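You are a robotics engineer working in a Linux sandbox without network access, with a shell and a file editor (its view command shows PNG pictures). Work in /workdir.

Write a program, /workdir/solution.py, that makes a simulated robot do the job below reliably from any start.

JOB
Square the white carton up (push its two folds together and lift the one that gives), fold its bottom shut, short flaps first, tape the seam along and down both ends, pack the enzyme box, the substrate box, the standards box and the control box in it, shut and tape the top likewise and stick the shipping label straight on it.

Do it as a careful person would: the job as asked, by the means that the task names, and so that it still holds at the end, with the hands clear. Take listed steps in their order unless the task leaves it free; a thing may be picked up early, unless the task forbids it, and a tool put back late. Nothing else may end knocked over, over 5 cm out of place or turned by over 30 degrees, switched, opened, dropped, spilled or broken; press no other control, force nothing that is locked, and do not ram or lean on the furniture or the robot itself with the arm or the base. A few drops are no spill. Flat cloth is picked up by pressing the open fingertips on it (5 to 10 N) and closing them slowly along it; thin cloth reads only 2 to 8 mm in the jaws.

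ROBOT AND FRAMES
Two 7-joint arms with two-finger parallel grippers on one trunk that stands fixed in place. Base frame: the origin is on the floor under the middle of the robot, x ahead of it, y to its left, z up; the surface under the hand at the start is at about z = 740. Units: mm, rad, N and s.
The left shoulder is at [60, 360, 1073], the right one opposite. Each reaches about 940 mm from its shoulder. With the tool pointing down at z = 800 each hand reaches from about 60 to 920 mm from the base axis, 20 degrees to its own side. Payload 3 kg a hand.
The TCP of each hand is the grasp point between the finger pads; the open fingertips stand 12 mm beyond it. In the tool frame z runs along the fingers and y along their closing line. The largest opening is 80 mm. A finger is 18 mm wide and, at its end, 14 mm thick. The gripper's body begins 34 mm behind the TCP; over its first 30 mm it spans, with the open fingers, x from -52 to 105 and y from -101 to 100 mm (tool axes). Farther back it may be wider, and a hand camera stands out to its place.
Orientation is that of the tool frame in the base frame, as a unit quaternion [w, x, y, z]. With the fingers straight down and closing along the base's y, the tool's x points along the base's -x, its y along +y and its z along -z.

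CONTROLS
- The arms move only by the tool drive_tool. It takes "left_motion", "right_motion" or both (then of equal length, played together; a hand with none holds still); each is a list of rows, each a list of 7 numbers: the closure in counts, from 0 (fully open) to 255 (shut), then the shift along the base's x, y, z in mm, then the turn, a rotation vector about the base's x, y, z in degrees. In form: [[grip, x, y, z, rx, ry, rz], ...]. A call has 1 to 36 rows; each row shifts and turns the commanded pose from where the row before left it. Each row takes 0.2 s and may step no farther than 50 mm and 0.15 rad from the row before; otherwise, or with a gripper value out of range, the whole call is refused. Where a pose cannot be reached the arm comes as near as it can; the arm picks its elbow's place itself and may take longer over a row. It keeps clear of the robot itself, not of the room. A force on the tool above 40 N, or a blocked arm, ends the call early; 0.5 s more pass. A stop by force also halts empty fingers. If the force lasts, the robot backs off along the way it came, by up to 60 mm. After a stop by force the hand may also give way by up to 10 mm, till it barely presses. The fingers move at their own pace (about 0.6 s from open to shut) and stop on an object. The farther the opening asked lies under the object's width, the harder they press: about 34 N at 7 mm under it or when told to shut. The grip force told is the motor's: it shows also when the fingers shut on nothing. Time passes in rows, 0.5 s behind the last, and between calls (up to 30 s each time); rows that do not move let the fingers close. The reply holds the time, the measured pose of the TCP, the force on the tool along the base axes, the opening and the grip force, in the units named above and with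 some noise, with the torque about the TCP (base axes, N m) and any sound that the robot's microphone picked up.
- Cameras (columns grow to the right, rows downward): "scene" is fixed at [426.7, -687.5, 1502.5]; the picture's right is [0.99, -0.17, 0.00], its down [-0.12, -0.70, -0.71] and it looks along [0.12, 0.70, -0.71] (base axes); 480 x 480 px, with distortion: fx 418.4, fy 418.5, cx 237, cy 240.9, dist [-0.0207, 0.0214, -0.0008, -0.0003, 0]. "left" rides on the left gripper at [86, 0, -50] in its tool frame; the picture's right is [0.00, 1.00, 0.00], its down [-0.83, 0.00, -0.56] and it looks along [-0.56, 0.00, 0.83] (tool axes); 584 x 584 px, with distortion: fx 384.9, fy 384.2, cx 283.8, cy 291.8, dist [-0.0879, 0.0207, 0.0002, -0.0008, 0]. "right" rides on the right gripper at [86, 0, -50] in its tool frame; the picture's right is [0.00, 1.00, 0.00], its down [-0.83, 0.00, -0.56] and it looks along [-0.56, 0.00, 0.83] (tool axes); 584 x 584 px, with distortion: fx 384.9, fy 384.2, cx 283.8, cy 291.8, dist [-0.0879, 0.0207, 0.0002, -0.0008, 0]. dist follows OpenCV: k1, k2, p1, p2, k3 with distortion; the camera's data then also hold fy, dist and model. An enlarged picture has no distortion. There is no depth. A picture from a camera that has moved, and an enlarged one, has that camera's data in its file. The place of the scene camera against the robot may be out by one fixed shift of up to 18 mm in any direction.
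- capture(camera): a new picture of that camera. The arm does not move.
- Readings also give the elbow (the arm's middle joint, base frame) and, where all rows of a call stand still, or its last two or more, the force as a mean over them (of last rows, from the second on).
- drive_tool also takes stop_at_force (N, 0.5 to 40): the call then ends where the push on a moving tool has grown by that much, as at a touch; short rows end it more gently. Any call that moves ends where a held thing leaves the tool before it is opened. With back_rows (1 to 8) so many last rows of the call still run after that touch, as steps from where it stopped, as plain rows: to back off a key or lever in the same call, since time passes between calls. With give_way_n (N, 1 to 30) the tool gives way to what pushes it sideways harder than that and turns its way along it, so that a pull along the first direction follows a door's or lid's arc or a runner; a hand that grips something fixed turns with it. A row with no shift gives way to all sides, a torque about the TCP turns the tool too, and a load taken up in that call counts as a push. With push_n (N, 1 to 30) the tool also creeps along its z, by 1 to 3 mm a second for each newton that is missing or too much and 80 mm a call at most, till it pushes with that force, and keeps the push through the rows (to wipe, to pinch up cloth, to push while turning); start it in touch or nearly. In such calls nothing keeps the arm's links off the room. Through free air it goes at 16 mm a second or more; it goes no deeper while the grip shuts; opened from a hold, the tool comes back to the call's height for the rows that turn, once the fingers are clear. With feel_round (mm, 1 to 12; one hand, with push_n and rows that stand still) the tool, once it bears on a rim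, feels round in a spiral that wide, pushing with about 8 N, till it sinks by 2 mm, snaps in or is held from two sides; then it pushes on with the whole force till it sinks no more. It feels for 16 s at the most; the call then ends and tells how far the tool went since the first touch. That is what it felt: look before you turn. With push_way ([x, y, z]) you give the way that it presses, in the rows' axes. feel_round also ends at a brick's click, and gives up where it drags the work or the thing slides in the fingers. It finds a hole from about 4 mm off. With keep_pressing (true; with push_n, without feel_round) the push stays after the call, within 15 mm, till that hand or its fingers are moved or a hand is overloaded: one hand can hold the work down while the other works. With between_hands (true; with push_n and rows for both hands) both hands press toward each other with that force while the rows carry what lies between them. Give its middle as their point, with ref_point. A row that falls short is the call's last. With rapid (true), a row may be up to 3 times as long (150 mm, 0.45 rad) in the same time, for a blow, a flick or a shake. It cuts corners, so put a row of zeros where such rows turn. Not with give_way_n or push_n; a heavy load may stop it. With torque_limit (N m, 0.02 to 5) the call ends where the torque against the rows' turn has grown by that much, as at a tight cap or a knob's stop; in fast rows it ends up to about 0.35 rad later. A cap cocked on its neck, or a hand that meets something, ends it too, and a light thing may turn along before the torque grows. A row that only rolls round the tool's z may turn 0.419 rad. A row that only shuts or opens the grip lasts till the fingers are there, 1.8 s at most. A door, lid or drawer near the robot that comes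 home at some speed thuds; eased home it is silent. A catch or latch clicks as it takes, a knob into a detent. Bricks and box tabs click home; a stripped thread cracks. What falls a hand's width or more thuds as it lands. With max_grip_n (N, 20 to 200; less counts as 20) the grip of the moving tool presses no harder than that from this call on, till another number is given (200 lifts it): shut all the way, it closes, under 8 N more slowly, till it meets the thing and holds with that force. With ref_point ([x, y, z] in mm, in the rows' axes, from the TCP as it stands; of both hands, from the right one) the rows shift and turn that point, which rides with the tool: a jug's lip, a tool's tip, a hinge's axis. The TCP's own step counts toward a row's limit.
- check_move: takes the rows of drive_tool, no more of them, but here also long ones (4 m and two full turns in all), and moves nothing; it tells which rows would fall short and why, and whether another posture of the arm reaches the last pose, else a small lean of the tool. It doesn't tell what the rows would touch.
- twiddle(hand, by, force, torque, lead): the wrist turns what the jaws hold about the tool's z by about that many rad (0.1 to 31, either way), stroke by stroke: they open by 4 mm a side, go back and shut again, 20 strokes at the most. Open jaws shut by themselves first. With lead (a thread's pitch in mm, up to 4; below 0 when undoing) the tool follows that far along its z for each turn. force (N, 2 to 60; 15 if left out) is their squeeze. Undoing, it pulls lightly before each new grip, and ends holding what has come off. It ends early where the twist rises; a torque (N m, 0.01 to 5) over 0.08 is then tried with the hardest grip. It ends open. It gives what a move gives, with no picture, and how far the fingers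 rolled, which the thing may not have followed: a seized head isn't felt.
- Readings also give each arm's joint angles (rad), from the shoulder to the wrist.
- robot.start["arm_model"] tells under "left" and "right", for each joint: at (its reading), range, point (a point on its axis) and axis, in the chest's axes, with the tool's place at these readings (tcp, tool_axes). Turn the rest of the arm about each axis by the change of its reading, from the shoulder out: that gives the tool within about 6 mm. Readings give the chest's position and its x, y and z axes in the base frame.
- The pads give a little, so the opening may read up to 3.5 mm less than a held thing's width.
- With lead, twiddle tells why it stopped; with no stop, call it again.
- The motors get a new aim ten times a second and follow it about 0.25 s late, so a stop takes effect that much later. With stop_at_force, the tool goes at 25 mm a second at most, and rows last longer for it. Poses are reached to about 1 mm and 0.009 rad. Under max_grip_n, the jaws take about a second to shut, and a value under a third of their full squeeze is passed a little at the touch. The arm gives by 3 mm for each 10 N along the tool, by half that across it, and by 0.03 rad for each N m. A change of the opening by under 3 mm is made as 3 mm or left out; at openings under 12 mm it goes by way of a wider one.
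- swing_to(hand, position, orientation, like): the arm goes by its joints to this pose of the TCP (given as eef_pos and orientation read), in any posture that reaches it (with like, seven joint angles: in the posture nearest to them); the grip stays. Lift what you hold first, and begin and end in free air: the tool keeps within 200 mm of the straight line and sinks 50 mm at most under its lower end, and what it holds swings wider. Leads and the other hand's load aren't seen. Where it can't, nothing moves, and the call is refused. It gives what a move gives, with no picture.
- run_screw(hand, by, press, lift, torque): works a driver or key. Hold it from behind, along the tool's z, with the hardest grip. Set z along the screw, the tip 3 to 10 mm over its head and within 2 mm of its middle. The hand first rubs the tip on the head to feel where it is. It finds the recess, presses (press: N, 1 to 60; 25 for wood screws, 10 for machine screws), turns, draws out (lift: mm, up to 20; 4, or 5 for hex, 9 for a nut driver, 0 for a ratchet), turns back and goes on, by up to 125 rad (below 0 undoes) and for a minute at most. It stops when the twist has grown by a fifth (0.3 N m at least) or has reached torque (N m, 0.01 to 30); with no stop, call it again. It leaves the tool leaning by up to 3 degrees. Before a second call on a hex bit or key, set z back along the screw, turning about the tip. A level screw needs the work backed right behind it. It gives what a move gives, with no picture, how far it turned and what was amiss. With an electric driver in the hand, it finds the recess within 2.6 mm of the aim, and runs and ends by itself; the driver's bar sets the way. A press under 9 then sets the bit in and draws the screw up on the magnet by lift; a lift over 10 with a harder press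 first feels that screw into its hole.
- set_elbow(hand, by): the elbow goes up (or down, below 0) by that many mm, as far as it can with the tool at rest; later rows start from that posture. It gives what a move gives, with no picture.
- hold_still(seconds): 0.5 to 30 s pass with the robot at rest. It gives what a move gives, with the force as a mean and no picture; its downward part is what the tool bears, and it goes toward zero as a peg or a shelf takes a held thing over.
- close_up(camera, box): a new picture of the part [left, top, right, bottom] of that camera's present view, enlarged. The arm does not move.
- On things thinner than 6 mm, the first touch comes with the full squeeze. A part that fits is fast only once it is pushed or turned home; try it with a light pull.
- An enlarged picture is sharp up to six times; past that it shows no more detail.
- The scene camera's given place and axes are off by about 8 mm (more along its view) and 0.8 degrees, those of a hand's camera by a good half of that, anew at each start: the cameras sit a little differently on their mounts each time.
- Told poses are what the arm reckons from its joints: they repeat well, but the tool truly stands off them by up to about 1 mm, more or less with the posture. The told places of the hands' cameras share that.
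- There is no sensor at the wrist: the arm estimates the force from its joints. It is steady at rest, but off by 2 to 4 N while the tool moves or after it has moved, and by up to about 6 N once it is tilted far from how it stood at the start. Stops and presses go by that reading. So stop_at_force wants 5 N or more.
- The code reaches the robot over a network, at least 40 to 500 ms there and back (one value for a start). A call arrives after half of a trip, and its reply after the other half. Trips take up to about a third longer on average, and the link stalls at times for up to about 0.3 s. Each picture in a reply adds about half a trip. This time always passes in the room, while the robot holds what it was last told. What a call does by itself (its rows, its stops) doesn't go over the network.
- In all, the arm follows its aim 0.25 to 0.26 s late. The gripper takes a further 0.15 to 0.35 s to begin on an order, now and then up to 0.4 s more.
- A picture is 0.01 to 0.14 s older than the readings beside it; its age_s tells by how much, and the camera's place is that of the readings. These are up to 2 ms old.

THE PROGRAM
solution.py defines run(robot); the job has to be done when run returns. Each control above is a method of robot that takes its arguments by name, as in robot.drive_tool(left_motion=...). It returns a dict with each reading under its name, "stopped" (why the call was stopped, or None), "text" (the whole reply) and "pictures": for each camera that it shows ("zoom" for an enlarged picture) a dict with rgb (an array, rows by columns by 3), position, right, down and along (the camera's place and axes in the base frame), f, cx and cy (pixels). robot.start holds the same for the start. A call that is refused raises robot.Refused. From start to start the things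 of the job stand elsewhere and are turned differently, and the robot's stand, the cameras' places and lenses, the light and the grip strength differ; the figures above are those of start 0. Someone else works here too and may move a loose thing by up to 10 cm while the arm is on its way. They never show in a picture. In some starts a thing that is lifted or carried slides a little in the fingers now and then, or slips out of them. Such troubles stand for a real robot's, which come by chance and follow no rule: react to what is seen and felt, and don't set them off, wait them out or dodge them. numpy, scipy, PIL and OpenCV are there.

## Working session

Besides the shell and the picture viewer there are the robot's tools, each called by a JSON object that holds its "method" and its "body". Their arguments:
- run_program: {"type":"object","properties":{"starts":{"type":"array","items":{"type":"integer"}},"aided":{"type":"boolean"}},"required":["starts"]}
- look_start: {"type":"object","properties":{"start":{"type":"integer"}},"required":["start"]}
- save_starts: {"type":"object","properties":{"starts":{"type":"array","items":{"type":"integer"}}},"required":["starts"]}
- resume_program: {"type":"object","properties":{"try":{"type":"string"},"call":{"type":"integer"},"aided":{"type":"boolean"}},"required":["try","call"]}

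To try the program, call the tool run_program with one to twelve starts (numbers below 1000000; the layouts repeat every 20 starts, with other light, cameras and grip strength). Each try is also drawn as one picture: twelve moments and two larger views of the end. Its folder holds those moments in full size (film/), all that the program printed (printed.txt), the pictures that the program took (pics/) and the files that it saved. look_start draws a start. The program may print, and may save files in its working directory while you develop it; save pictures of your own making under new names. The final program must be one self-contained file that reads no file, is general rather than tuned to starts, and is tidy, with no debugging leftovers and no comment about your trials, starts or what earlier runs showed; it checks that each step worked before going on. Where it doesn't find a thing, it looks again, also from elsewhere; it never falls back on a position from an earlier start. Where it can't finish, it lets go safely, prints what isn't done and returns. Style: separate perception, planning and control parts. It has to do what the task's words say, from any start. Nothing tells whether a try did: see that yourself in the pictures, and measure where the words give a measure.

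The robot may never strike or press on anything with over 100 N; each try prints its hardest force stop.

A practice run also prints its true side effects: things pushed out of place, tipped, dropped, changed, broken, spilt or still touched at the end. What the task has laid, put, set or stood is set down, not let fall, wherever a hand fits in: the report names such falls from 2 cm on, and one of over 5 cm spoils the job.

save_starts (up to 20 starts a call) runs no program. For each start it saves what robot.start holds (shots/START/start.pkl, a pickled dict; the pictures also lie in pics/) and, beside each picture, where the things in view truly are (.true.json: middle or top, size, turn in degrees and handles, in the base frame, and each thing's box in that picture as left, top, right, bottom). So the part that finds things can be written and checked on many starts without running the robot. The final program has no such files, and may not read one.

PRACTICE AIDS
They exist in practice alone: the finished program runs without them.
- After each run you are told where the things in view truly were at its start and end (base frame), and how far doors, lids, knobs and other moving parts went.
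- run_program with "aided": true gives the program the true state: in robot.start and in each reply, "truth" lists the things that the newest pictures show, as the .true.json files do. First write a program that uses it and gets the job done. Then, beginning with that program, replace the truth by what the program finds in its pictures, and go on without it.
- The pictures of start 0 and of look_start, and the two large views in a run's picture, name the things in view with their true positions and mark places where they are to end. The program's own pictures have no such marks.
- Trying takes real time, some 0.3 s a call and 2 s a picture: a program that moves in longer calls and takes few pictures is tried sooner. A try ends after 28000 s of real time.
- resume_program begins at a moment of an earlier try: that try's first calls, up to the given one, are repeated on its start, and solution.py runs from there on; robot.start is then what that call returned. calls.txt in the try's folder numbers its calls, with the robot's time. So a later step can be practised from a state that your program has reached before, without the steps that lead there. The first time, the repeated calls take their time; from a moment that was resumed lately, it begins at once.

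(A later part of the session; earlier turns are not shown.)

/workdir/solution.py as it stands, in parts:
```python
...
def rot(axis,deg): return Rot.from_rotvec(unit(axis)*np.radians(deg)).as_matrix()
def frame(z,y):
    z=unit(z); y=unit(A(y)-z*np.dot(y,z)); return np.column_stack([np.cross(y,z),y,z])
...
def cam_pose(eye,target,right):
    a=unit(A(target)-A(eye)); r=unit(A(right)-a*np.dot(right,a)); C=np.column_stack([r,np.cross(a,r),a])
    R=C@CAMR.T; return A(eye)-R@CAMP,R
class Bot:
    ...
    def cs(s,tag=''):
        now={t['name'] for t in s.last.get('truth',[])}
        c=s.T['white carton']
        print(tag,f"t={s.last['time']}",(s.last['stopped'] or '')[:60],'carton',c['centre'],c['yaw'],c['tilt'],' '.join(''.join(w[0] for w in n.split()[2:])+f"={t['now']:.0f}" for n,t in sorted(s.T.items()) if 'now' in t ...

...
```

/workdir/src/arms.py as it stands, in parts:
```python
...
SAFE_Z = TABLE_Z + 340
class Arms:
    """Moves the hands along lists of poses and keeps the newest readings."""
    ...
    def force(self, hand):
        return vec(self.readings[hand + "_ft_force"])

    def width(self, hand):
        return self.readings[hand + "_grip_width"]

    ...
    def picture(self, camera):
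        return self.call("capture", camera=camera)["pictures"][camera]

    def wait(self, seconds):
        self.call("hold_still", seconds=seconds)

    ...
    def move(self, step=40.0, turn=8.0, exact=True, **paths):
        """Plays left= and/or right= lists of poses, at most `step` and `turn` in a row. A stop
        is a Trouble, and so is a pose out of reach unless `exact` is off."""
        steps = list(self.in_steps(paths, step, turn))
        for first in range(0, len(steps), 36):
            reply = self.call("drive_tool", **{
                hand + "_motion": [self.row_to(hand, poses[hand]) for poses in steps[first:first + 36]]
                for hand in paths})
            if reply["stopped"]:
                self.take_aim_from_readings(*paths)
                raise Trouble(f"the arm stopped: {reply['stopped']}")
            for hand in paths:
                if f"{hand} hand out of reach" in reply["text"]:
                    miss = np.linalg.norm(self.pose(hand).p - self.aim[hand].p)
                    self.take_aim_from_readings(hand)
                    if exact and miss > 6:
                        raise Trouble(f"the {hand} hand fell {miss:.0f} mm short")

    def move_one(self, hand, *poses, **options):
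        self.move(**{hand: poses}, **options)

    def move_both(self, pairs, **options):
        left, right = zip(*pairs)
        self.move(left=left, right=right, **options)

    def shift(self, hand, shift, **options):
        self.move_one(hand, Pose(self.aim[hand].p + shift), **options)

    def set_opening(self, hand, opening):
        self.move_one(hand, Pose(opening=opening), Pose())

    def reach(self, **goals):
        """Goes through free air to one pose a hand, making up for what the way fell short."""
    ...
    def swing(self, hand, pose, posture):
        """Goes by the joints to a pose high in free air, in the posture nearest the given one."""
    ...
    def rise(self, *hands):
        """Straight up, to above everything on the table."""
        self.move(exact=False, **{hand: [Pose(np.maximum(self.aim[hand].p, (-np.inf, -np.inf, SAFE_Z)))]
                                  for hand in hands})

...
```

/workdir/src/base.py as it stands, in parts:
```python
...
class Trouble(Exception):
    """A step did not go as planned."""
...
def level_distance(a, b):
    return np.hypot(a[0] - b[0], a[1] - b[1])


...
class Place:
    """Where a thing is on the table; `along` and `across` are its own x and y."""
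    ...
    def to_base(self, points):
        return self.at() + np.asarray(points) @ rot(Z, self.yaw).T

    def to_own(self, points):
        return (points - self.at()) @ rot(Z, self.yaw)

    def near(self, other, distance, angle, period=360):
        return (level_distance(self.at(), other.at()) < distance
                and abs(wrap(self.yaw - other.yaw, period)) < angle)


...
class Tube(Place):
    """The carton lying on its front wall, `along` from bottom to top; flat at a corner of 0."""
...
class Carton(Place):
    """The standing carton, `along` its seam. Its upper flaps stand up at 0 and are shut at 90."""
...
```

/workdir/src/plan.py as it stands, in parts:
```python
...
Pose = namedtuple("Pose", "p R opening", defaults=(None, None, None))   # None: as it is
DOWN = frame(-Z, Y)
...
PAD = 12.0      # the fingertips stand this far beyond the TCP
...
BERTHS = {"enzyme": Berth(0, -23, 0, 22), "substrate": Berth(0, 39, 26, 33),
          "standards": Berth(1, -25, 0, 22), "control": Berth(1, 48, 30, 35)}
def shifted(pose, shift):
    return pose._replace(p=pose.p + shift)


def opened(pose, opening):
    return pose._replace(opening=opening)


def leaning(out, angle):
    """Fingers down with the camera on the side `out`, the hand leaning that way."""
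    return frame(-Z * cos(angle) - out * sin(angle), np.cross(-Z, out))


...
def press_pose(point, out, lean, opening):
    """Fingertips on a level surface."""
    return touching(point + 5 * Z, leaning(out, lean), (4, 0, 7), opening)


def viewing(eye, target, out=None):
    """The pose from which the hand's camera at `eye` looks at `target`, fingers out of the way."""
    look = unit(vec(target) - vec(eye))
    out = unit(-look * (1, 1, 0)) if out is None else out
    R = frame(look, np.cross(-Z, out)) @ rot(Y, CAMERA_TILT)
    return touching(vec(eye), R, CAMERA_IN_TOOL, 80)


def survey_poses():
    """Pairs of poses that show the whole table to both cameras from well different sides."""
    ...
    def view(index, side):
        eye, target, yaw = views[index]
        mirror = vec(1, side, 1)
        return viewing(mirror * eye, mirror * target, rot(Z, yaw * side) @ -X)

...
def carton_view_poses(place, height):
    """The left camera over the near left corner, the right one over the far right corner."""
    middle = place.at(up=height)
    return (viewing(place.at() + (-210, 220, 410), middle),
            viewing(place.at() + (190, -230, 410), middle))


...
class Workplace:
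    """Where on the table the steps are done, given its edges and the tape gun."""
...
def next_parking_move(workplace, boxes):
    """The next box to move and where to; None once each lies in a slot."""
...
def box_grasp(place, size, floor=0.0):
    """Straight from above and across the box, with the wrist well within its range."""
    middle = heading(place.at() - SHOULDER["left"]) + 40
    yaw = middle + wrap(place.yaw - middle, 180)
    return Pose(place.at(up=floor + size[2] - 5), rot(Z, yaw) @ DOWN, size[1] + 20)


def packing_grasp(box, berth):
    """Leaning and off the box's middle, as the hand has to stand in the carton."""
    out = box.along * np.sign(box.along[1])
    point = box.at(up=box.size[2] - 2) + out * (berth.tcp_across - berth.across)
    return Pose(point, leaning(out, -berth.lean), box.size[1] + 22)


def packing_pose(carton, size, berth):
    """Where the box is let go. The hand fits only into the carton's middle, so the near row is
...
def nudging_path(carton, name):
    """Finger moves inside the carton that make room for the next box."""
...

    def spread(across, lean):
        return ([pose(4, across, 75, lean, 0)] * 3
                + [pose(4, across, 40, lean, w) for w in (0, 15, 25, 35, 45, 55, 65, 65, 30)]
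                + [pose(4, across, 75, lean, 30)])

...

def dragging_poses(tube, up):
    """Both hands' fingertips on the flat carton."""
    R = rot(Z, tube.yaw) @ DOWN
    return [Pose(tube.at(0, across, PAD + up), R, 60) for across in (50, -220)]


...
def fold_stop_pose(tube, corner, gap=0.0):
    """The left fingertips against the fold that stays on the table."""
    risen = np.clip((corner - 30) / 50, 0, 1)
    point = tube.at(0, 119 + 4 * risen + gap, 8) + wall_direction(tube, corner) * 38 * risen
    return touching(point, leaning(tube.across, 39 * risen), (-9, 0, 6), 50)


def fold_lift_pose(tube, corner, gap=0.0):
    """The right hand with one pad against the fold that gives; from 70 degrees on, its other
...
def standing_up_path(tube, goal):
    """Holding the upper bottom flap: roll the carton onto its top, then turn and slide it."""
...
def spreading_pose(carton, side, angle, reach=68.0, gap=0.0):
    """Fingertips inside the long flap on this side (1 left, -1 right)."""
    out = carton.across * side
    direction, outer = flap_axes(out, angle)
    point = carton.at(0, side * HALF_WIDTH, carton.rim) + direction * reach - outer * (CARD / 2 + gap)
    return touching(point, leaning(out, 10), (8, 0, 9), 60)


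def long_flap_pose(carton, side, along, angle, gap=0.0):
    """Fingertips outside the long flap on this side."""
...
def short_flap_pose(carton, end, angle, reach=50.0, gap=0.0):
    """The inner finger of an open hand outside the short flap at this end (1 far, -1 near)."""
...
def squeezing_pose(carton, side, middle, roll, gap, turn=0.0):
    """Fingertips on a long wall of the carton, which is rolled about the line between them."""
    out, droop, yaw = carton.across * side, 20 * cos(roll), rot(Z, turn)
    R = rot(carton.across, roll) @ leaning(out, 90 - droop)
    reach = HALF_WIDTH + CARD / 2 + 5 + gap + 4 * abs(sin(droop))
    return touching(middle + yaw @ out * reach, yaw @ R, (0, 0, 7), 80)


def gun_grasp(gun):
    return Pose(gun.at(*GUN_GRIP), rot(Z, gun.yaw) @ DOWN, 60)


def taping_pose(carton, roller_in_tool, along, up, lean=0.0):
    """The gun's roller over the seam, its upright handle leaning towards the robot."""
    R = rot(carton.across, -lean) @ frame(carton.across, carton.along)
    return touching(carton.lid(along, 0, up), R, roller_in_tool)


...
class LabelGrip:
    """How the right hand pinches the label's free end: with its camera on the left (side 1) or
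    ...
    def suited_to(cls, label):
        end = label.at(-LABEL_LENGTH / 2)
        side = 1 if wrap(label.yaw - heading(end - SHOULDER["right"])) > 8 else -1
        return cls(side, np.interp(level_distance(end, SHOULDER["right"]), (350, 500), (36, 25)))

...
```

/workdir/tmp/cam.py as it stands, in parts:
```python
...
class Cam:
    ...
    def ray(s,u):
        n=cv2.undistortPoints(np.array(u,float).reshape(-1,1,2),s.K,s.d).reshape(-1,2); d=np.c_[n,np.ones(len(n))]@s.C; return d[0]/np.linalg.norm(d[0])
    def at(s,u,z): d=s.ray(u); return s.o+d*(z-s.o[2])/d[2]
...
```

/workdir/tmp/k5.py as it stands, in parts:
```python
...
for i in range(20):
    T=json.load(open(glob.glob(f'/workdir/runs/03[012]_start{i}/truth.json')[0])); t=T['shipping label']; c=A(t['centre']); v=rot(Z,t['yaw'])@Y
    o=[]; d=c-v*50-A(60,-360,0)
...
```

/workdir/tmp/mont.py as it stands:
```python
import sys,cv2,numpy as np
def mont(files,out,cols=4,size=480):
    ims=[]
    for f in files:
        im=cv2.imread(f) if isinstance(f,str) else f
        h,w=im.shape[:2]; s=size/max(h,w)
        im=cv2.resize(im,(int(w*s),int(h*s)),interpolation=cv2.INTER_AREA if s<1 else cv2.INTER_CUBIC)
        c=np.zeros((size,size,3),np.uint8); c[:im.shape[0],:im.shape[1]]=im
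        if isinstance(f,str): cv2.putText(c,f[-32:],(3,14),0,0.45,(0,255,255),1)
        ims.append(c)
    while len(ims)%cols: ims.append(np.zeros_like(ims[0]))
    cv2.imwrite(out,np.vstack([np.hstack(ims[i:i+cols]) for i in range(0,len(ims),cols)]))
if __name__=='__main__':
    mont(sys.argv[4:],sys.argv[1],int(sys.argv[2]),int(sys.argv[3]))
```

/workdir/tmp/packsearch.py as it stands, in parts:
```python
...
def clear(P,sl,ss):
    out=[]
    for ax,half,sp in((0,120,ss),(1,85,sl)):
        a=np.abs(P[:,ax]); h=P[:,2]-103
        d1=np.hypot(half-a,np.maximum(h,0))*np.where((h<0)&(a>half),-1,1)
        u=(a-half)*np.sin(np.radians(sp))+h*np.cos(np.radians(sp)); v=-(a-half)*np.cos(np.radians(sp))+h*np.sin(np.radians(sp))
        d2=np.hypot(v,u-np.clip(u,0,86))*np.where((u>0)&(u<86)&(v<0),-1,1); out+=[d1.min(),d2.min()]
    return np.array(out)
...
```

```bash
cd /workdir && python3 - <<'EOF'
import re
s=open('src/arms.py').read()
s=s.replace('''if f"{hand} hand out of reach" in reply["text"]:''','''if any(key.startswith(f"{hand} hand out of reach") for key in reply):''')
open('src/arms.py','w').write(s)
s=open('src/plan.py').read()
a=s.index("    def spread(across, lean):"); b=s.index("def dragging_poses")
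s=s[:a]+'''    def push_outwards(across, lean, widest):
        return ([pose(4, across, 75, lean, 0)] * 3
                + [pose(4, across, 40, lean, w) for w in (0, *range(15, widest + 1, 10), widest, 30)]
                + [pose(4, across, 75, lean, 30)])

    if name == "enzyme":
        aside = [(36, 75, 36), (36, 75, 36), (36, 40, 36), (-2, 40, 19), (8, 40, 24), (8, 75, 24)]
        return push_outwards(0, 20, 45) + [pose(-6, *numbers, 70) for numbers in aside]
    return push_outwards(34, 36, 65) if name == "substrate" else []


'''+s[b:]
open('src/plan.py','w').write(s)
EOF
cat > src/job.py <<'EOF'

class Job:
    """The steps of the job. Each looks first, so it can be begun again after a Trouble."""

    def __init__(self, robot):
        self.arms = Arms(robot)
        self.mounts = {hand: np.zeros(6) for hand in HANDS}
        self.workplace = self.tube = self.carton = self.gun = self.label = None
        self.boxes = {}
        self.gun_rest = None        # where the gun was taken up, while it is in the hand

    # ---- looking ----

    def look(self, **poses):
        self.arms.move(exact=False, **{hand: [pose, Pose(), Pose()] for hand, pose in poses.items()})
        return [View(self.arms.picture(hand), self.mounts[hand]) for hand in poses]

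    def look_round(self, place, height):
        self.arms.rise(*HANDS)
        left, right = carton_view_poses(place, height)
        return self.look(left=left, right=right)

    def locate_tube(self, **expected):
        self.tube = replace(self.tube, **expected)
        middle = replace(self.tube, y=self.tube.y - 85 * cos(self.tube.corner))
        self.tube = find_tube(self.look_round(middle, 85 * sin(self.tube.corner)), self.tube)
        return self.tube

    def locate_carton(self, **expected):
        self.carton = replace(self.carton, **expected)
        self.views = self.look_round(self.carton, self.carton.rim - 20)
        self.carton = find_carton(self.views, self.carton)
        return self.carton

    def survey(self):
        pairs = [self.look(left=left, right=right) for left, right in survey_poses()]
        views = []
        for hand, own in zip(HANDS, zip(*pairs)):
            self.mounts[hand] = fit_mount(own)
            views += [view.remounted(self.mounts[hand]) for view in own]
        self.gun = find_gun(views)
        self.workplace = Workplace(*find_table_edges(views), self.gun)
        self.tube = find_tube(views)
        self.label = find_label(views)
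        self.boxes = {name: find_box(views, name) for name in BOX_SIZES}
        self.arms.rest(*HANDS)

    # ---- making room ----

    def locate_box(self, name):
        box = self.boxes[name]
        hover = opened(shifted(box_grasp(box, box.size), 130 * Z), 80)
        self.boxes[name] = find_box(self.look(left=hover), name, box)
        return self.boxes[name]

    def grip_box(self, name, grasp):
        arms = self.arms
        arms.reach(left=shifted(grasp, 50 * Z))
        arms.move_one("left", grasp, Pose(), step=15)
        arms.set_opening("left", 0)
        if abs(arms.width("left") + 1.5 - self.boxes[name].size[1]) > 4:
            raise Trouble(f"the {name} box isn't in the fingers")

    def park_boxes(self):
        arms = self.arms
        while move := next_parking_move(self.workplace, self.boxes):
            name, slot = move
            box = self.locate_box(name)
            grasp, goal = box_grasp(box, box.size), box_grasp(slot, box.size)
            self.grip_box(name, grasp)
            arms.move_one("left", Pose(grasp.p + 55 * Z), Pose(goal.p + 55 * Z, goal.R), step=25)
            arms.move_one("left", Pose(goal.p + 10 * Z), Pose(goal.p + Z), Pose(), step=15)
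            arms.set_opening("left", goal.opening)
            arms.shift("left", 130 * Z)
            self.boxes[name] = Box(slot.x, slot.y, slot.yaw, box.size)

    # ---- setting the carton up ----

    def drag_flat(self, tube, goal):
        arms = self.arms
        left, right = dragging_poses(tube, 110)
        arms.reach(left=left, right=right)
        arms.move_both([dragging_poses(tube, 20)], step=25)
        arms.move_both([dragging_poses(tube, 8)], step=3)
        self.note("drag")
        off_gun = replace(tube, y=max(tube.y + 15, goal.y))
        arms.move_both([dragging_poses(Place(*numbers), 8) for numbers in np.linspace(
            (off_gun.x, off_gun.y, off_gun.yaw), (goal.x, goal.y, goal.yaw), 16)], step=12)
        arms.move_both([dragging_poses(goal, 8), dragging_poses(goal, 40)], step=15)

    def square_up(self):
        arms, goal = self.arms, self.workplace.lying
        for _ in range(3):
            tube = self.locate_tube()
            if tube.near(goal, 12, 4):
                break
            self.drag_flat(tube, goal)
            self.tube = Tube(goal.x, goal.y, goal.yaw)
        else:
            raise Trouble("the flat carton doesn't lie where there is room")

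        def at_folds(gap):
            return fold_stop_pose(tube, 0, gap), fold_lift_pose(tube, 0, gap)

        left, right = at_folds(15)
        arms.reach(left=shifted(left, 110 * Z), right=shifted(right, 110 * Z))
        arms.move_both([at_folds(14)], step=15)
        arms.move_both([(at_folds(0)[0], at_folds(9)[1]), at_folds(0)], step=3)
        arms.move_both([(fold_stop_pose(tube, corner), fold_lift_pose(tube, corner))
                        for corner in (8, 14, 20, 30, 45, 60, 70, 80, 88)], step=6, turn=3)
        arms.shift("right", -3 * Z)
        self.note("press")
        arms.move_one("left", Pose(arms.aim["left"].p + 20 * tube.across + 50 * Z),
                      Pose(tube.at(0, 300, 280), leaning(tube.across, 0)), step=20)
        # The creases spring back, so they are bent as far past square and held there.
        over = [shifted(fold_lift_pose(tube, corner), -3 * Z) for corner in np.linspace(88, 134, 20)]
        arms.move_one("right", *over)
        arms.wait(20)
        self.note("over")
        arms.move_one("right", *over[::-1])
        arms.move_one("right", shifted(over[0], 5 * Z), shifted(over[0], 10 * Z - 30 * tube.across), step=5)
        if abs(self.locate_tube(corner=90).corner - 90) > 12:
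            raise Trouble("the carton doesn't stand square")

    def stand_bottom_up(self):
        arms, tube, goal = self.arms, self.tube, self.workplace.standing
        path = standing_up_path(tube, goal)
        arms.rest(*HANDS)
        ahead = opened(shifted(path[0], -50 * tube.along), 40)
        arms.move_one("right", Pose(ahead.p + 130 * Z), exact=False)
        arms.reach(right=shifted(ahead, 70 * Z))
        arms.move_one("right", ahead, path[0], Pose(), step=15)
        arms.set_opening("right", 0)
        self.note("pinch")
        arms.move_one("right", *path)
        self.note("stood")
        arms.set_opening("right", 40)
        self.carton = Carton(goal.x, goal.y, goal.yaw, RIM_BOTTOM_UP)

    # ---- folding ----

    def spread_long_flaps(self):
        arms, carton = self.arms, self.carton

        def both(*numbers):
            return [spreading_pose(carton, side, *numbers) for side in (1, -1)]

        left, right = both(0, 140, -60)
        arms.reach(left=left, right=right)
        arms.move_both([both(0, 118, 18), both(0, 68, 18)], step=15)
        arms.move_both([both(angle) for angle in (*range(0, -86, -5), -85, -85, -85, -85)])
        self.note("spread")
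        arms.move_both([both(angle) for angle in range(-80, -29, -10)] + [both(-30, 160)])
        carton = self.locate_carton(left=-46, right=-46)
        if max(carton.left, carton.right) > -30:
            raise Trouble("the long flaps don't stay spread")

    def fold_short_flaps(self, near_angle):
        """Bends them far in and holds them there, so that they spring back only to about level."""
        arms, carton = self.arms, self.carton

        def both(angle, *numbers):
            return (short_flap_pose(carton, 1, angle, *numbers),
                    short_flap_pose(carton, -1, min(angle, near_angle), *numbers))

        left, right = both(0, 110, 10)
        arms.move_both([(shifted(left, 170 * carton.across), shifted(right, -170 * carton.across))], exact=False)
        arms.reach(left=left, right=right)
        arms.move_both([both(0, 50, 10), both(0, 50, 2)], step=12)
        arms.move_both([both(angle) for angle in range(5, 156, 5)])
        arms.wait(6)
        self.note("short")
        arms.move_both([both(angle) for angle in range(150, 84, -10)])
        left, right = (shifted(pose, 120 * Z) for pose in both(90))
        arms.move_both([(left, right), (shifted(left, 200 * carton.across), shifted(right, -200 * carton.across))],
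                       exact=False)
        carton = self.locate_carton(near_flap=0.6 * near_angle, far_flap=90)
        if min(carton.near_flap, carton.far_flap) < 55:
            raise Trouble("the short flaps don't stay folded")

    def approach_long_flaps(self, along, **sides):
        carton = self.carton
        outside = {hand: long_flap_pose(carton, side, along, -48, 35) for hand, side in sides.items()}
        self.arms.reach(**{hand: shifted(pose, 120 * Z + 15 * sides[hand] * carton.across)
                           for hand, pose in outside.items()})
        self.arms.move(step=15, **{hand: [shifted(pose, 12 * sides[hand] * carton.across),
                                          long_flap_pose(carton, sides[hand], along, -48, 8)]
                                   for hand, pose in outside.items()})

    def turn_long_flaps(self, along, angles, **sides):
        self.arms.move(**{hand: [long_flap_pose(self.carton, side, along, angle) for angle in angles]
                          for hand, side in sides.items()})

    def fold_long_flaps(self):
        arms, carton = self.arms, self.carton
        shutting, along = range(-45, 91, 3), 0
        if carton.rim == RIM_BOTTOM_UP:
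            self.approach_long_flaps(along, left=1, right=-1)
            self.turn_long_flaps(along, shutting, left=1, right=-1)
        else:
            # The near flap stands up too far to be passed, so it is held down for the first.
            along = -62
            holding = Pose(carton.lid(-90, -40, PAD - CARD), leaning(-carton.across, 0), 50)
            arms.reach(right=shifted(holding, 110 * Z))
            arms.move_one("right", shifted(holding, 25 * Z), shifted(holding, 4 * Z), step=15)
            arms.move_one("right", shifted(holding, -7 * Z), step=2)
            self.note("rim")
            self.approach_long_flaps(along, left=1)
            self.turn_long_flaps(along, shutting, left=1)
            arms.shift("right", 15 * Z, step=5)
            arms.move_one("right", shifted(holding, 120 * Z), shifted(holding, 120 * Z - 150 * carton.across))
            self.approach_long_flaps(along, right=-1)
            self.turn_long_flaps(along, shutting, right=-1)
        arms.wait(6)
        self.note("long")
        self.turn_long_flaps(along, range(90, 30, -5), left=1, right=-1)
        arms.move_both([[Pose(arms.aim[hand].p + 70 * Z + 150 * side * carton.across)
                         for hand, side in zip(HANDS, (1, -1))]], exact=False)
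        carton = self.locate_carton(left=53, right=53)
        if min(carton.left, carton.right) < 35:
            raise Trouble("the long flaps don't stay folded")

    # ---- taping ----

    def take_gun(self):
        arms = self.arms
        arms.rest("right")
        self.gun = find_gun(self.look(right=opened(shifted(gun_grasp(self.gun), 220 * Z), 80)), self.gun)
        grasp = gun_grasp(self.gun)
        arms.reach(right=shifted(grasp, 40 * Z))
        arms.move_one("right", grasp, Pose(), step=8)
        arms.set_opening("right", 0)
        if abs(arms.width("right") - 21.5) > 4:
            raise Trouble("the tape gun isn't in the fingers")
        self.gun_rest = gun_grasp(self.workplace.gun)
        arms.shift("right", 80 * Z, step=15)
        return DOWN.T @ (GUN_ROLLER - GUN_GRIP)

    def put_gun_back(self):
        arms, rest = self.arms, opened(self.gun_rest, None)
        arms.move_one("right", Pose(vec(500, rest.p[1] - 50, max(arms.aim["right"].p[2], SAFE_Z))),
                      step=30, exact=False)
        arms.reach(right=shifted(rest, 150 * Z))
        arms.move_one("right", shifted(rest, 10 * Z), step=20)
        arms.move_one("right", rest, step=3)
        arms.set_opening("right", 60)
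        self.gun_rest = None

    def tape_seam(self):
        arms = self.arms
        roller = self.take_gun()
        carton = self.carton

        def roll(*stations, **options):
            arms.move_one("right", *(taping_pose(carton, roller, *s) for s in stations), **options)

        on_both_flaps = press_pose(carton.lid(-75), -carton.along, 20, 44)
        arms.reach(left=shifted(on_both_flaps, 90 * Z))
        arms.move_one("left", shifted(on_both_flaps, -6 * Z), step=5)
        self.note("held")
        behind = taping_pose(carton, roller, 150, 60)
        arms.move_one("right", Pose(arms.aim["right"].p + 220 * Z), shifted(behind, vec(-50, -250, 0)),
                      step=30, turn=6, exact=False)
        arms.reach(right=behind)
        roll((145, -TAIL), step=20)
        roll((127, -TAIL), step=3)
        self.note("far wall")
        roll((127, 0), *((121 + (7 + a / 45) * cos(a), 9 * sin(a), -a / 9) for a in (30, 60, 90)), step=4)
        roll((50, 9, -10), step=8)
        self.note("top")
        on_left_flap = press_pose(carton.lid(60, 62), carton.across, 35, 60)
        arms.shift("left", 30 * Z, step=5)
        arms.move_one("left", Pose(arms.aim["left"].p + 160 * carton.across + 10 * Z),
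                      shifted(on_left_flap, 80 * carton.across + 40 * Z), step=25, exact=False)
        arms.reach(left=shifted(on_left_flap, 10 * Z))
        arms.move_one("left", shifted(on_left_flap, -5 * Z), step=3)
        roll((-60, 9, 10), (-121, 9, 20), step=8)
        roll((-126.5, 6.8, 30), (-130.7, 3, 45), (-134, -3, 55), step=3, turn=3)
        roll((-133, -8, 55), (-131, -12, 55), (-130.5, -25, 55), (-130.5, -TAIL, 55), step=4)
        self.note("near wall")
        arms.sounds = ""
        for lean in (46, 43, 41, 38):
            if "snap" not in arms.sounds:
                roll(*[(-134, -TAIL, lean)] * 3, turn=1.2)
        roll((-180, -TAIL, 40), step=8)
        arms.shift("left", 20 * Z, step=5)
        arms.shift("left", 100 * Z + 100 * carton.across, exact=False)
        roll((-180, 80, 30), step=30, exact=False)
        self.put_gun_back()
        carton = self.locate_carton(left=90, right=90)
        if min(carton.left, carton.right) < 80:
            raise Trouble("the tape doesn't hold the flaps")

    def open_carton(self):
        self.locate_carton()
        self.spread_long_flaps()

    def fold_bottom(self):
        self.fold_short_flaps(155)
        self.fold_long_flaps()

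    def fold_top(self):
        self.fold_short_flaps(124)
        self.fold_long_flaps()

    def turn_over(self):
        arms, carton, goal = self.arms, self.carton, self.workplace.standing
        start, end = carton.at(up=109), goal.at(up=80)
        high = (start + end) / 2 * (1, 1, 0) + (TABLE_Z + 185) * Z

        def both(middle, roll, gap):
            turn = (goal.yaw - carton.yaw) * roll / 180
            return [squeezing_pose(carton, side, middle, roll, gap, turn) for side in (1, -1)]

        left, right = both(start + 150 * Z, 0, 70)
        arms.reach(left=left, right=right)
        arms.move_both([both(start, 0, 25)], step=25)
        arms.move_both([both(start, 0, -3.5)], step=3)
        self.note("squeeze")
        way = np.transpose([start + 30 * Z, high, high, end + 25 * Z])
        arms.move_both([both(vec([np.interp(roll, (0, 40, 130, 180), part) for part in way]), roll, -3.5)
                        for roll in range(0, 181, 6)], step=15)
        arms.move_both([both(end - 0.5 * Z, 180, -3.5)] * 3 + [both(end, 180, 10)], step=4)
        arms.move_both([both(end + 30 * Z, 180, 60)]
                       + [both(end + 220 * Z, roll, 120) for roll in (180, 120, 60, 0)], exact=False)
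        self.carton = Carton(goal.x, goal.y, goal.yaw, RIM_UPRIGHT)

    # ---- packing ----

    def pack(self, name):
        arms, berth, carton = self.arms, BERTHS[name], self.carton
        arms.rest("right")
        box = self.locate_box(name)
        grasp = packing_grasp(box, berth)
        arms.reach(left=shifted(grasp, 150 * Z))
        self.grip_box(name, grasp)
        goal = packing_pose(carton, box.size, berth)
        entry = shifted(goal, 35 * Z + (5 if berth.row == 0 else -6) * carton.along)
        arms.shift("left", 30 * Z, step=10)
        arms.shift("left", 170 * Z)
        arms.reach(left=Pose(entry.p * (1, 1, 0) + (TABLE_Z + 240) * Z, goal.R))
        arms.move_one("left", entry, step=15)
        arms.move_one("left", shifted(goal, 22 * Z), goal, step=5)
        self.note("down")
        arms.set_opening("left", box.size[1] + (24 if berth.row == 0 else 12))
        arms.move_one("left", entry, *nudging_path(carton, name), step=8, turn=4)
        arms.shift("left", 180 * Z, step=25)
        self.locate_carton()

    # ---- labelling ----

    def stick_label(self):
        arms, carton = self.arms, self.carton
        arms.rest(*HANDS)
        top = self.label.at(up=FEEDER_HEIGHT)
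        label = self.label = find_label(self.look(right=viewing(top + (-90, 0, 260), top)), self.label)
        grip = LabelGrip.suited_to(label)
        edge = label.at(LABEL_OVERHANG - LABEL_LENGTH / 2, 0, FEEDER_HEIGHT)
        pinch = grip.pose(edge, label.along, 48, back=25)
        arms.move_one("right", Pose(vec(520, -420, TABLE_Z + 260), DOWN, 60), exact=False)
        ahead = shifted(pinch, -25 * label.along)
        arms.reach(right=shifted(pinch, 100 * Z))
        arms.move_one("right", shifted(pinch, 25 * Z - 8 * label.along), shifted(pinch, -8 * label.along), pinch, step=10)
        self.note("at label")
        arms.move_one("right", *(Pose(opening=w) for w in (45, 30, 20, 0, 0, 0)))
        self.note("pinched")
        arms.shift("right", 40 * Z - 12 * label.along, step=3)
        arms.shift("right", 110 * Z + 30 * label.along, step=10, exact=False)
        self.note("peeled")

        def held(along, up, pitch):
            return grip.pose(carton.lid(along, 43, up), carton.along, pitch)

        arms.move_one("right", Pose(vec(560, arms.aim["right"].p[1], SAFE_Z)), exact=False)
        arms.swing("right", held(-20, 230, 30), grip.laying_posture)
        arms.reach(right=held(-20, 100, 30))
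        arms.wait(1)
        self.note("over")
        arms.move_one("right", held(-22, 84, 30), held(-28, 76, 35), held(-35, 66, 42), step=3, turn=2)
        self.note("draped")

        def press(along, up):
            return press_pose(carton.lid(along, 43, up), rot(Z, 50) @ carton.along, 28, 10)

        arms.reach(left=shifted(press(90, 150), 120 * carton.across))
        arms.reach(left=press(75, 45))
        arms.move_one("left", press(47, 15), press(47, -3), Pose(), Pose(), step=4)
        self.note("pinned")
        arms.set_opening("right", 16)
        arms.shift("right", -45 * carton.along, step=3)
        self.note("off")
        arms.shift("right", 100 * Z - 30 * carton.along - 150 * carton.across, exact=False)
        for along in (28, 10, -10, -28, -47):
            arms.shift("left", 18 * Z)
            arms.move_one("left", press(along, 15), press(along, -3), Pose(), step=5)
        self.note("pressed")
        arms.rest(*HANDS)
        self.locate_carton()

    def steps(self):
        return [("survey", self.survey), ("park", self.park_boxes), ("square", self.square_up),
                ("stand", self.stand_bottom_up), ("open1", self.open_carton), ("fold1", self.fold_bottom),
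                ("tape1", self.tape_seam), ("flip", self.turn_over), ("open2", self.open_carton),
                *((name, lambda name=name: self.pack(name)) for name in BOX_SIZES),
                ("fold2", self.fold_top), ("tape2", self.tape_seam), ("label", self.stick_label)]


TAIL = 43.0
EOF
cat > src/truesee.py <<'EOF'

class View:
    def __init__(s,*a): pass
    def remounted(s,m): return s
def fit_mount(v): return np.zeros(6)
EDGES={0:(350,650),1:(305,700),2:(450,700),3:(305,550),4:(350,550),5:(255,550),6:(300,700),7:(250,650),8:(400,660),9:(395,600),10:(350,600),11:(350,600),12:(400,550),13:(300,700),14:(355,650),15:(300,550),16:(290,550),17:(400,550),18:(350,650),19:(300,650)}
def find_table_edges(v):
    c=FIRST['white carton']['centre']; return EDGES[min(range(20),key=lambda i:level_distance(c,LAYOUTS[i]))]
def find_gun(v,g=None): return true_gun()
def find_label(v,g=None): return true_label()
def find_box(v,name,g=None): return true_box(name)
def find_tube(v,g=None): return true_tube()
def find_carton(v,g): return true_carton(g)
EOF
cat > src/aid.py <<'EOF'

# ---------------- development only ----------------
import pickle,base64,time
np.set_printoptions(precision=1,suppress=True,linewidth=200)
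TRUE={}; FIRST={}; FRESH=set(); LOG=[]; NCALL=[0]; PICS=[]
def soak(r,moved):
    if moved: FRESH.clear(); PICS.clear()
    for t in r.get('truth') or []: TRUE[t['name']]=t; FIRST.setdefault(t['name'],t); FRESH.add(t['name'])
_call=Arms.call
def call(s,control,**k):
    r=_call(s,control,**k); NCALL[0]+=1; soak(r,control!='capture')
    if r.get('heard') and set(str(r['heard']).replace(',',' ').replace("'",' ').replace('[',' ').replace(']',' ').split())-{'rip'}: print('  heard',NCALL[0],str(r['heard'])[:60])
    for key in r:
        if 'out of reach' in key: h=key.split()[0]; d=np.linalg.norm(s.pose(h).p-s.aim[h].p); print('  short',NCALL[0],h,round(d),np.round(r[h+'_joint angles'],2).tolist())
    return r
Arms.call=call
def true_gun(): t=TRUE['blue tape gun']; return Place(*t['centre'][:2],t['yaw'])
def true_label(): t=TRUE['shipping label']; return Place(*t['centre'][:2],t['yaw']+90)
def true_box(n): t=TRUE[n+' box']; return Box(*t['centre'][:2],t['yaw'],BOX_SIZES[n])
def true_tube():
    t=TRUE['white carton']; w=[n for n in('white carton left wall','white carton right wall') if n in FRESH]
    return Tube(*t['centre'][:2],t['yaw']+90,TRUE[w[0]]['now'] if w else 180-TRUE['white carton back wall']['now'])
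def true_carton(g):
    up=g.rim==RIM_UPRIGHT; s=-1 if up else 1; own={'front':(0,HALF_WIDTH),'back':(0,-HALF_WIDTH),'left':(s*HALF_LENGTH,0),'right':(-s*HALF_LENGTH,0)}; P=[];Q=[]
    for n in FRESH:
        w=n.split()
        if n=='white carton': P.append(own['front']); Q.append(TRUE[n]['centre'][:2])
        elif w[0]=='white' and w[-1]=='wall': P.append(own[w[2]]); Q.append(TRUE[n]['centre'][:2])
        elif w[0]=='white' and w[-1]=='flap': P.append(own[w[2]]); Q.append(TRUE[n]['pivot'][:2])
    P=np.c_[np.array(P),np.zeros(len(P))]; Q=np.array(Q); P[:,0]+=P[:,1]*s*cos(true_tube().corner)
    x=optimize.least_squares(lambda x:(Place(*x).to_base(P)[:,:2]-Q).ravel(),[g.x,g.y,g.yaw])
    if abs(x.fun).max()>2.5: print('TRUTH FIT',abs(x.fun).max())
    a=lambda n,d:TRUE[k]['now'] if (k:=f"white carton {n} {'top' if up else 'bottom'} flap") in FRESH else d
    return Carton(*x.x,g.rim,a('front',g.left),a('back',g.right),a('left' if up else 'right',g.near_flap),a('right' if up else 'left',g.far_flap))
def show(o): return ' '.join(f'{v:.1f}' if np.isscalar(v) else str(v) for v in vars(o).values()) if hasattr(o,'yaw') else str(o)
def note(s,tag):
    a=s.arms; print(' ',NCALL[0],tag,*[f"{h[0]}{a.force(h).round()}w{a.width(h):.0f}" for h in HANDS])
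Job.note=note
_look=Job.look
def look(s,**p):
    v=_look(s,**p); LOG.append(dict(step=s.now,calls={h:NCALL[0]-len(p)+1+i for i,h in enumerate(p)},truth={n:TRUE[n] for n in FRESH},state=pickle.dumps(state(s)),widths={h:s.arms.width(h) for h in HANDS},poses={h:tuple(s.arms.pose(h)[:2]) for h in HANDS})); return v
Job.look=look
for nm in('locate_tube','locate_carton'):
    def w(s,_f=getattr(Job,nm),**k):
        o=_f(s,**k); print(' ',NCALL[0],'saw',show(o),*[f"{n[:3]}{o.to_own(vec(TRUE[n+' box']['centre'])).round()}{TRUE[n+' box']['yaw']:.0f}/{TRUE[n+' box']['tilt']}" for n in BOX_SIZES if s.now in BOX_SIZES and n+' box' in FRESH and level_distance(TRUE[n+' box']['centre'],o.at())<150]); return o
    setattr(Job,nm,w)
def enc(o):
    if hasattr(o,'__dataclass_fields__'): return ('@',type(o).__name__,{k:enc(v) for k,v in vars(o).items()})
    return {k:enc(v) for k,v in o.items()} if isinstance(o,dict) else o
def dec(o):
    if isinstance(o,tuple) and len(o) and isinstance(o[0],str) and o[0]=='@': return globals()[o[1]](**dec(o[2]))
    return {k:dec(v) for k,v in o.items()} if isinstance(o,dict) else o
def state(j): return enc({k:v for k,v in vars(j).items() if k not in('arms','views','gun_rest')})
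def run(robot):
    soak(robot.start,True); j=Job(robot); steps=j.steps(); names=[n for n,_ in steps]; marks={}
    if FROM:
        d=pickle.loads(base64.b64decode(FROM[1])); vars(j).update(dec(d['state'])); NCALL[0]=d['call']; TRUE.update(d['true']); steps=steps[names.index(FROM[0]):]
    try:
        for n,f in steps:
            j.now=n; j.arms.wait(.5); marks[n]=dict(call=NCALL[0],state=state(j),true=dict(TRUE)); print(n,NCALL[0],j.arms.readings['time'])
            if n==UPTO: break
            f()
        if 'shipping label' in FRESH and j.carton: t=TRUE['shipping label']; print('label',j.carton.to_own(vec(t['centre'])),t['yaw']+90-j.carton.yaw,t['foot_top_z'])
    except Trouble as t:
        print('TROUBLE',NCALL[0],t); j.note(''); [j.arms.picture(c) for c in('scene','left','right')]
    finally:
        pickle.dump(dict(marks=marks,log=LOG),open('log.pkl','wb'))
EOF
cat > b <<'EOF'
#!/usr/bin/env python3
"""./b [true] [from RUN STEP] [upto STEP] | ./b final"""
import sys,pickle,base64,glob,json
a=sys.argv[1:]; rd=lambda n:open(f'/workdir/src/{n}.py').read()
s=rd('base')+rd('truesee' if 'true' in a else 'see')+rd('plan')+rd('arms')+rd('job')
if 'final' not in a:
    s+=rd('aid'); FROM=None
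    if 'from' in a:
        i=a.index('from'); d=glob.glob(f'/workdir/runs/{a[i+1]}*')[0] if '_' not in a[i+1] else '/workdir/runs/'+a[i+1]; m=pickle.load(open(d+'/log.pkl','rb'))['marks'][a[i+2]]
        FROM=(a[i+2],base64.b64encode(pickle.dumps(m)).decode()); print('resume',d.split('/')[-1],m['call'])
    L=[json.load(open(glob.glob(f'/workdir/runs/03[012]_start{i}/truth.json')[0]))['white carton']['centre'] for i in range(20)]
    s+=f"FROM={FROM!r}\nUPTO={a[a.index('upto')+1] if 'upto' in a else None!r}\nLAYOUTS={L}\n"
    if 'extra' in a: s+=rd('extra')
compile(s,'solution.py','exec'); open('/workdir/solution.py','w').write(s)
EOF
chmod +x b; ./b true; python3 -c "
import solution as S,sys,numpy as np
sys.path.insert(0,'dev'); import lib0 as L
p=S.survey_poses()[0][0]; q=L.cam_pose((470,330,1290),(610,330,740),L.Y); print(p.p-q[0],np.abs(p.R-q[1]).max())
c=S.Carton(500,0,0); ax=np.cross(-L.X,L.Z); print(np.abs(S.taping_pose(c,np.zeros(3),0,0,20).R-L.rot(ax,-20)@L.frame(ax,L.X)).max())
"; head -5 runs/047_start12/calls.txt
```

```text
[0. 0. 0.] 0.000366458590265073
0.0
1 7.4 s drive_tool
2 14.7 s drive_tool
3 22.2 s drive_tool
4 30.1 s drive_tool
5 30.3 s capture
```

{"method": "run_program", "body": {"starts": [7], "aided": true}}

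```text
start 7: the program ran to its end; ended at 77 s after 41 calls; force stops 1, the hardest at 40 N; side effects: none; picture: runs/048_start7/film.png
truly, at the start (base frame, mm): white carton middle [389.0, 288.0, 742.0], turned -55.0 degrees; enzyme box middle [615.0, 343.0, 758.0], turned 159.0 degrees; white carton inside top [352.0, 263.0, 828.0], turned -55.0 degrees; substrate box middle [471.0, 537.0, 759.0], turned -115.0 degrees; standards box middle [368.0, 502.0, 757.0], turned -23.0 degrees; control box middle [667.0, 467.0, 756.0], turned -80.0 degrees; shipping label middle [435.0, -408.0, 815.0], turned -112.0 degrees; white carton back bottom flap middle [410.0, 95.0, 752.0], turned to 0.0 degrees (shut 90.0, open 0.0); white carton back wall middle [487.0, 150.0, 752.0], turned to 178.0 degrees (shut 90.0, open 0.0); blue tape gun middle [482.0, -205.0, 769.0], turned 6.0 degrees; white carton left top flap middle [442.0, 369.0, 749.0], turned to 0.0 degrees (shut 90.0, open 0.0); white carton back top flap middle [563.0, 204.0, 752.0], turned to 0.0 degrees (shut 90.0, open 0.0); white carton left wall middle [369.0, 317.0, 749.0], turned to 2.0 degrees (shut 90.0, open 0.0); white carton front top flap middle [465.0, 342.0, 742.0], turned to 0.0 degrees (shut 90.0, open 0.0); leaflet middle [809.0, 53.0, 873.0], turned -91.0 degrees; white carton front bottom flap middle [312.0, 234.0, 742.0], turned to 0.0 degrees (shut 90.0, open 0.0)
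truly, at the end (base frame, mm): white carton middle [389.0, 288.0, 742.0], turned -55.0 degrees; enzyme box middle [615.0, 343.0, 758.0], turned 159.0 degrees; white carton inside top [352.0, 263.0, 828.0], turned -55.0 degrees; substrate box middle [504.0, 599.0, 759.0], turned -80.0 degrees; standards box middle [419.0, 597.0, 757.0], turned 100.0 degrees; control box middle [667.0, 467.0, 756.0], turned -80.0 degrees; shipping label middle [435.0, -408.0, 815.0], turned -112.0 degrees; white carton front top flap middle [465.0, 342.0, 742.0], turned to 0.0 degrees (shut 90.0, open 0.0); white carton left top flap middle [442.0, 369.0, 749.0], turned to 0.0 degrees (shut 90.0, open 0.0); white carton back top flap middle [563.0, 204.0, 752.0], turned to 0.0 degrees (shut 90.0, open 0.0); label feeder middle [459.0, -418.0, 777.0], turned -112.0 degrees; white carton left wall middle [369.0, 317.0, 749.0], turned to 2.0 degrees (shut 90.0, open 0.0); white carton back wall middle [487.0, 150.0, 752.0], turned to 178.0 degrees (shut 90.0, open 0.0); blue tape gun middle [482.0, -205.0, 769.0], turned 6.0 degrees; white carton left bottom flap middle [295.0, 265.0, 749.0], turned to 0.0 degrees (shut 90.0, open 0.0); white carton front bottom flap middle [312.0, 234.0, 742.0], turned to 0.0 degrees (shut 90.0, open 0.0)
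truly, parts that move: white carton back bottom flap turns from 90 (shut) to 0 (open) degrees: 0 at the start, 0 to 0 on the way, 0 at the end; white carton back wall turns from 90 (shut) to 0 (open) degrees: 178 at the start, 178 to 178 on the way, 178 at the end; white carton left top flap turns from 90 (shut) to 0 (open) degrees: 0 at the start, 0 to 0 on the way, 0 at the end; white carton back top flap turns from 90 (shut) to 0 (open) degrees: 0 at the start, 0 to 0 on the way, 0 at the end; white carton left wall turns from 90 (shut) to 0 (open) degrees: 2 at the start, 2 to 2 on the way, 2 at the end; white carton front top flap turns from 90 (shut) to 0 (open) degrees: 0 at the start, 0 to 0 on the way, 0 at the end; white carton front bottom flap turns from 90 (shut) to 0 (open) degrees: 0 at the start, 0 to 0 on the way, 0 at the end; white carton right top flap turns from 90 (shut) to 0 (open) degrees: -0 at the start, -0 to -0 on the way, -0 at the end
survey 1 1.3
park 16 26.9
TROUBLE 38 the arm stopped: stopped in row 4 (left hand): the force on the tool passed its limit at 40 N (the readings are from after the stop); the commanded pose is now the measured one
  38  l[-2.  1.  1.]w60 r[ 0. -0.  0.]w80
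```

```bash
cd /workdir && N=4 ./v 4 400; tail -12 runs/048*/calls.txt
```

```text
30 57.1 s drive_tool
31 62.0 s drive_tool
32 64.0 s drive_tool
33 65.6 s drive_tool
34 67.5 s drive_tool
35 70.2 s drive_tool
36 70.8 s capture
37 72.9 s drive_tool
38 74.6 s drive_tool
39 75.0 s capture
40 75.7 s capture
41 76.5 s capture
```

View /workdir/tmp/m1.jpg

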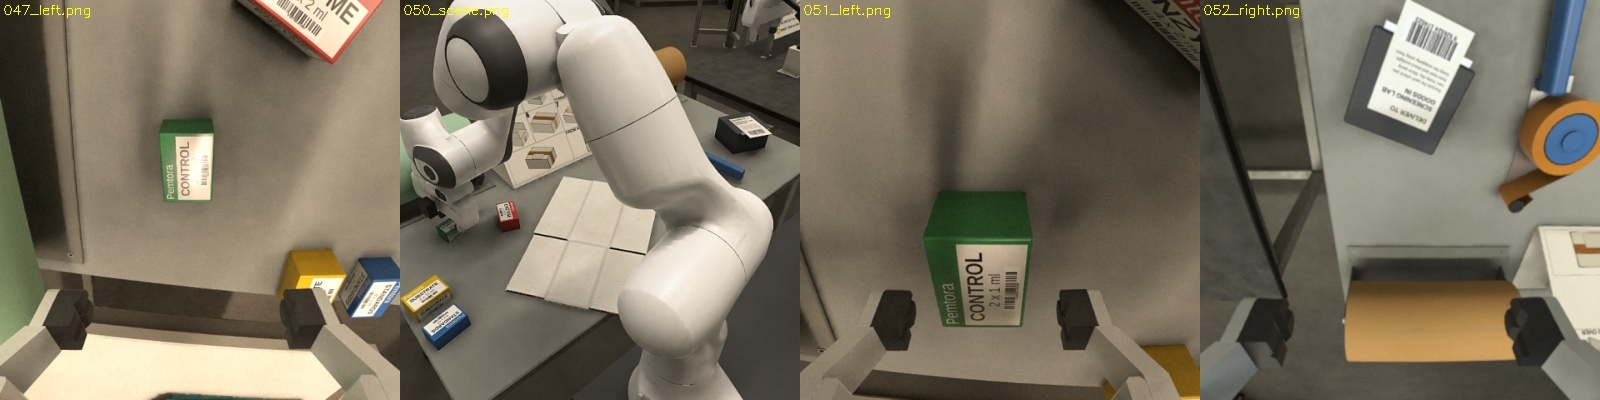

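```bash
cd /workdir && python3 tmp/mont.py tmp/m1.jpg 3 584 runs/031_start7/pics/000_left.png runs/031_start7/pics/002_left.png runs/031_start7/pics/003_right.png
```

```text
(no output)
```

View /workdir/tmp/m1.jpg

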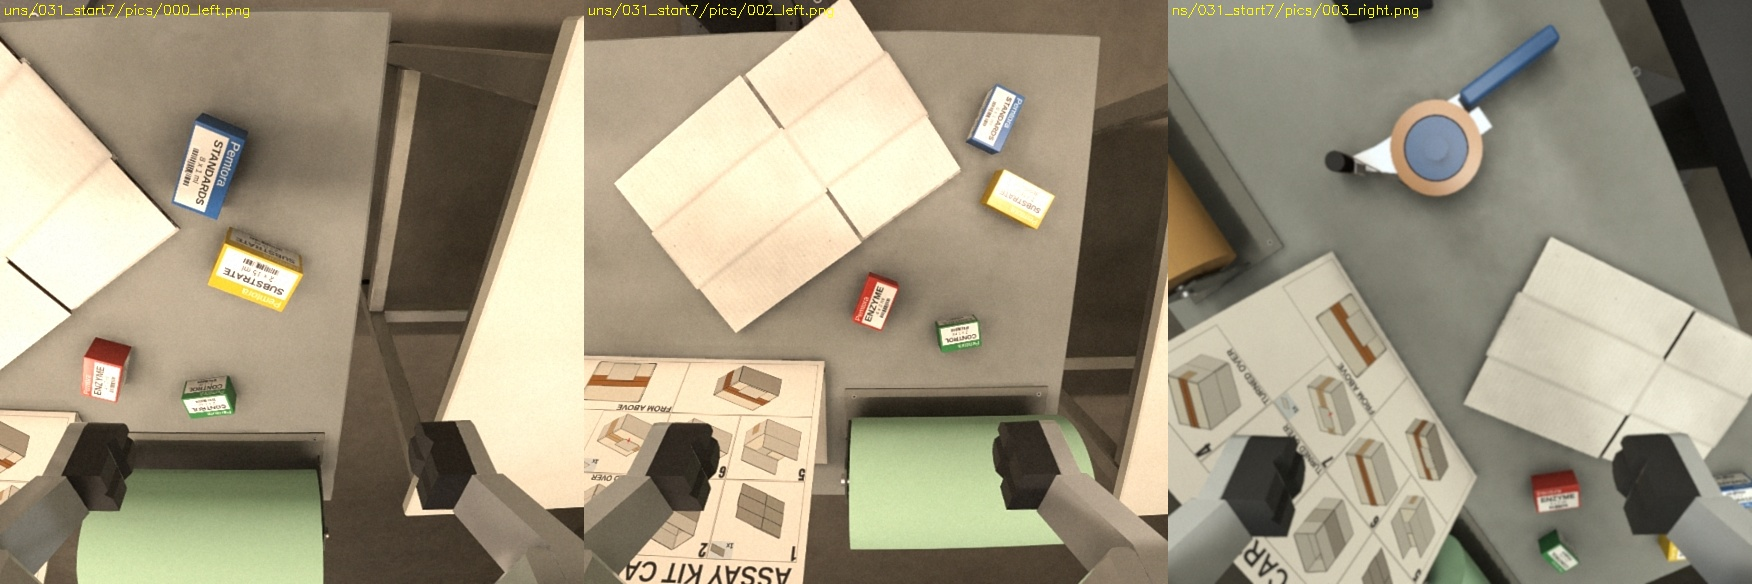

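```bash
cd /workdir && python3 - <<'EOF'
import sys; sys.path.insert(0,'tmp')
from cam import *
from scipy.optimize import least_squares
a=Cam('runs/031_start7/pics/000_left.png'); b=Cam('runs/031_start7/pics/002_left.png')
obs=[(a,(230,470)),(b,(380,416)),(b,(380,548))]
def f(x):
    r=[]
    for c,u in obs:
        d=c.ray(u)[[0,2]]; d/=np.linalg.norm(d); v=x[:2]-c.o[[0,2]]; r.append(abs(v[0]*d[1]-v[1]*d[0])-x[2])
    return r
print(least_squares(f,[830,850,80]).x, 'plate',b.at((380,387),742),'front',b.at((400,33),740),'back',a.at((330,499),740))
import json,glob
E={0:350,1:305,2:450,3:305,4:350,5:255,6:300,7:250,8:400,9:395,10:350,11:350,12:400,13:300,14:355,15:300,16:290,17:400,18:350,19:300}
for i in range(20):
    T=json.load(open(glob.glob(f'runs/03[012]_start{i}/truth.json')[0]))
    print(i,[(n[:3],t['centre'][0]-E[i],t['centre'][1],t['yaw']) for n,t in T.items() if n.endswith(' box') and t['centre'][0]-E[i]>370])
EOF
```

```text
[846.34527205 849.8379493   84.2115106 ] plate [762.08965053 481.51080049 742.        ] front [254.98750914 482.04186678 740.        ] back [963.63702863 641.78257402 740.        ]
0 [('sub', 433.0, 308.0, -80.0)]
1 []
2 []
3 [('sta', 402.0, 86.0, 11.0)]
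4 []
5 [('enz', 425.0, 248.0, -166.0), ('sta', 388.0, -21.0, 25.0)]
6 [('con', 441.0, 443.0, -145.0)]
7 [('con', 417.0, 467.0, -80.0)]
8 []
9 [('con', 438.0, 395.0, 38.0)]
10 [('con', 413.0, 227.0, -139.0)]
11 [('sta', 433.0, 32.0, 63.0)]
12 []
13 [('con', 371.0, 238.0, 163.0)]
14 [('sub', 371.0, 345.0, -146.0)]
15 [('sub', 429.0, 388.0, -176.0), ('con', 388.0, 179.0, 36.0)]
16 [('sub', 416.0, 419.0, 120.0), ('sta', 409.0, 258.0, 46.0)]
17 []
18 [('con', 411.0, 227.0, 70.0)]
19 [('sub', 428.0, 378.0, 134.0)]
```

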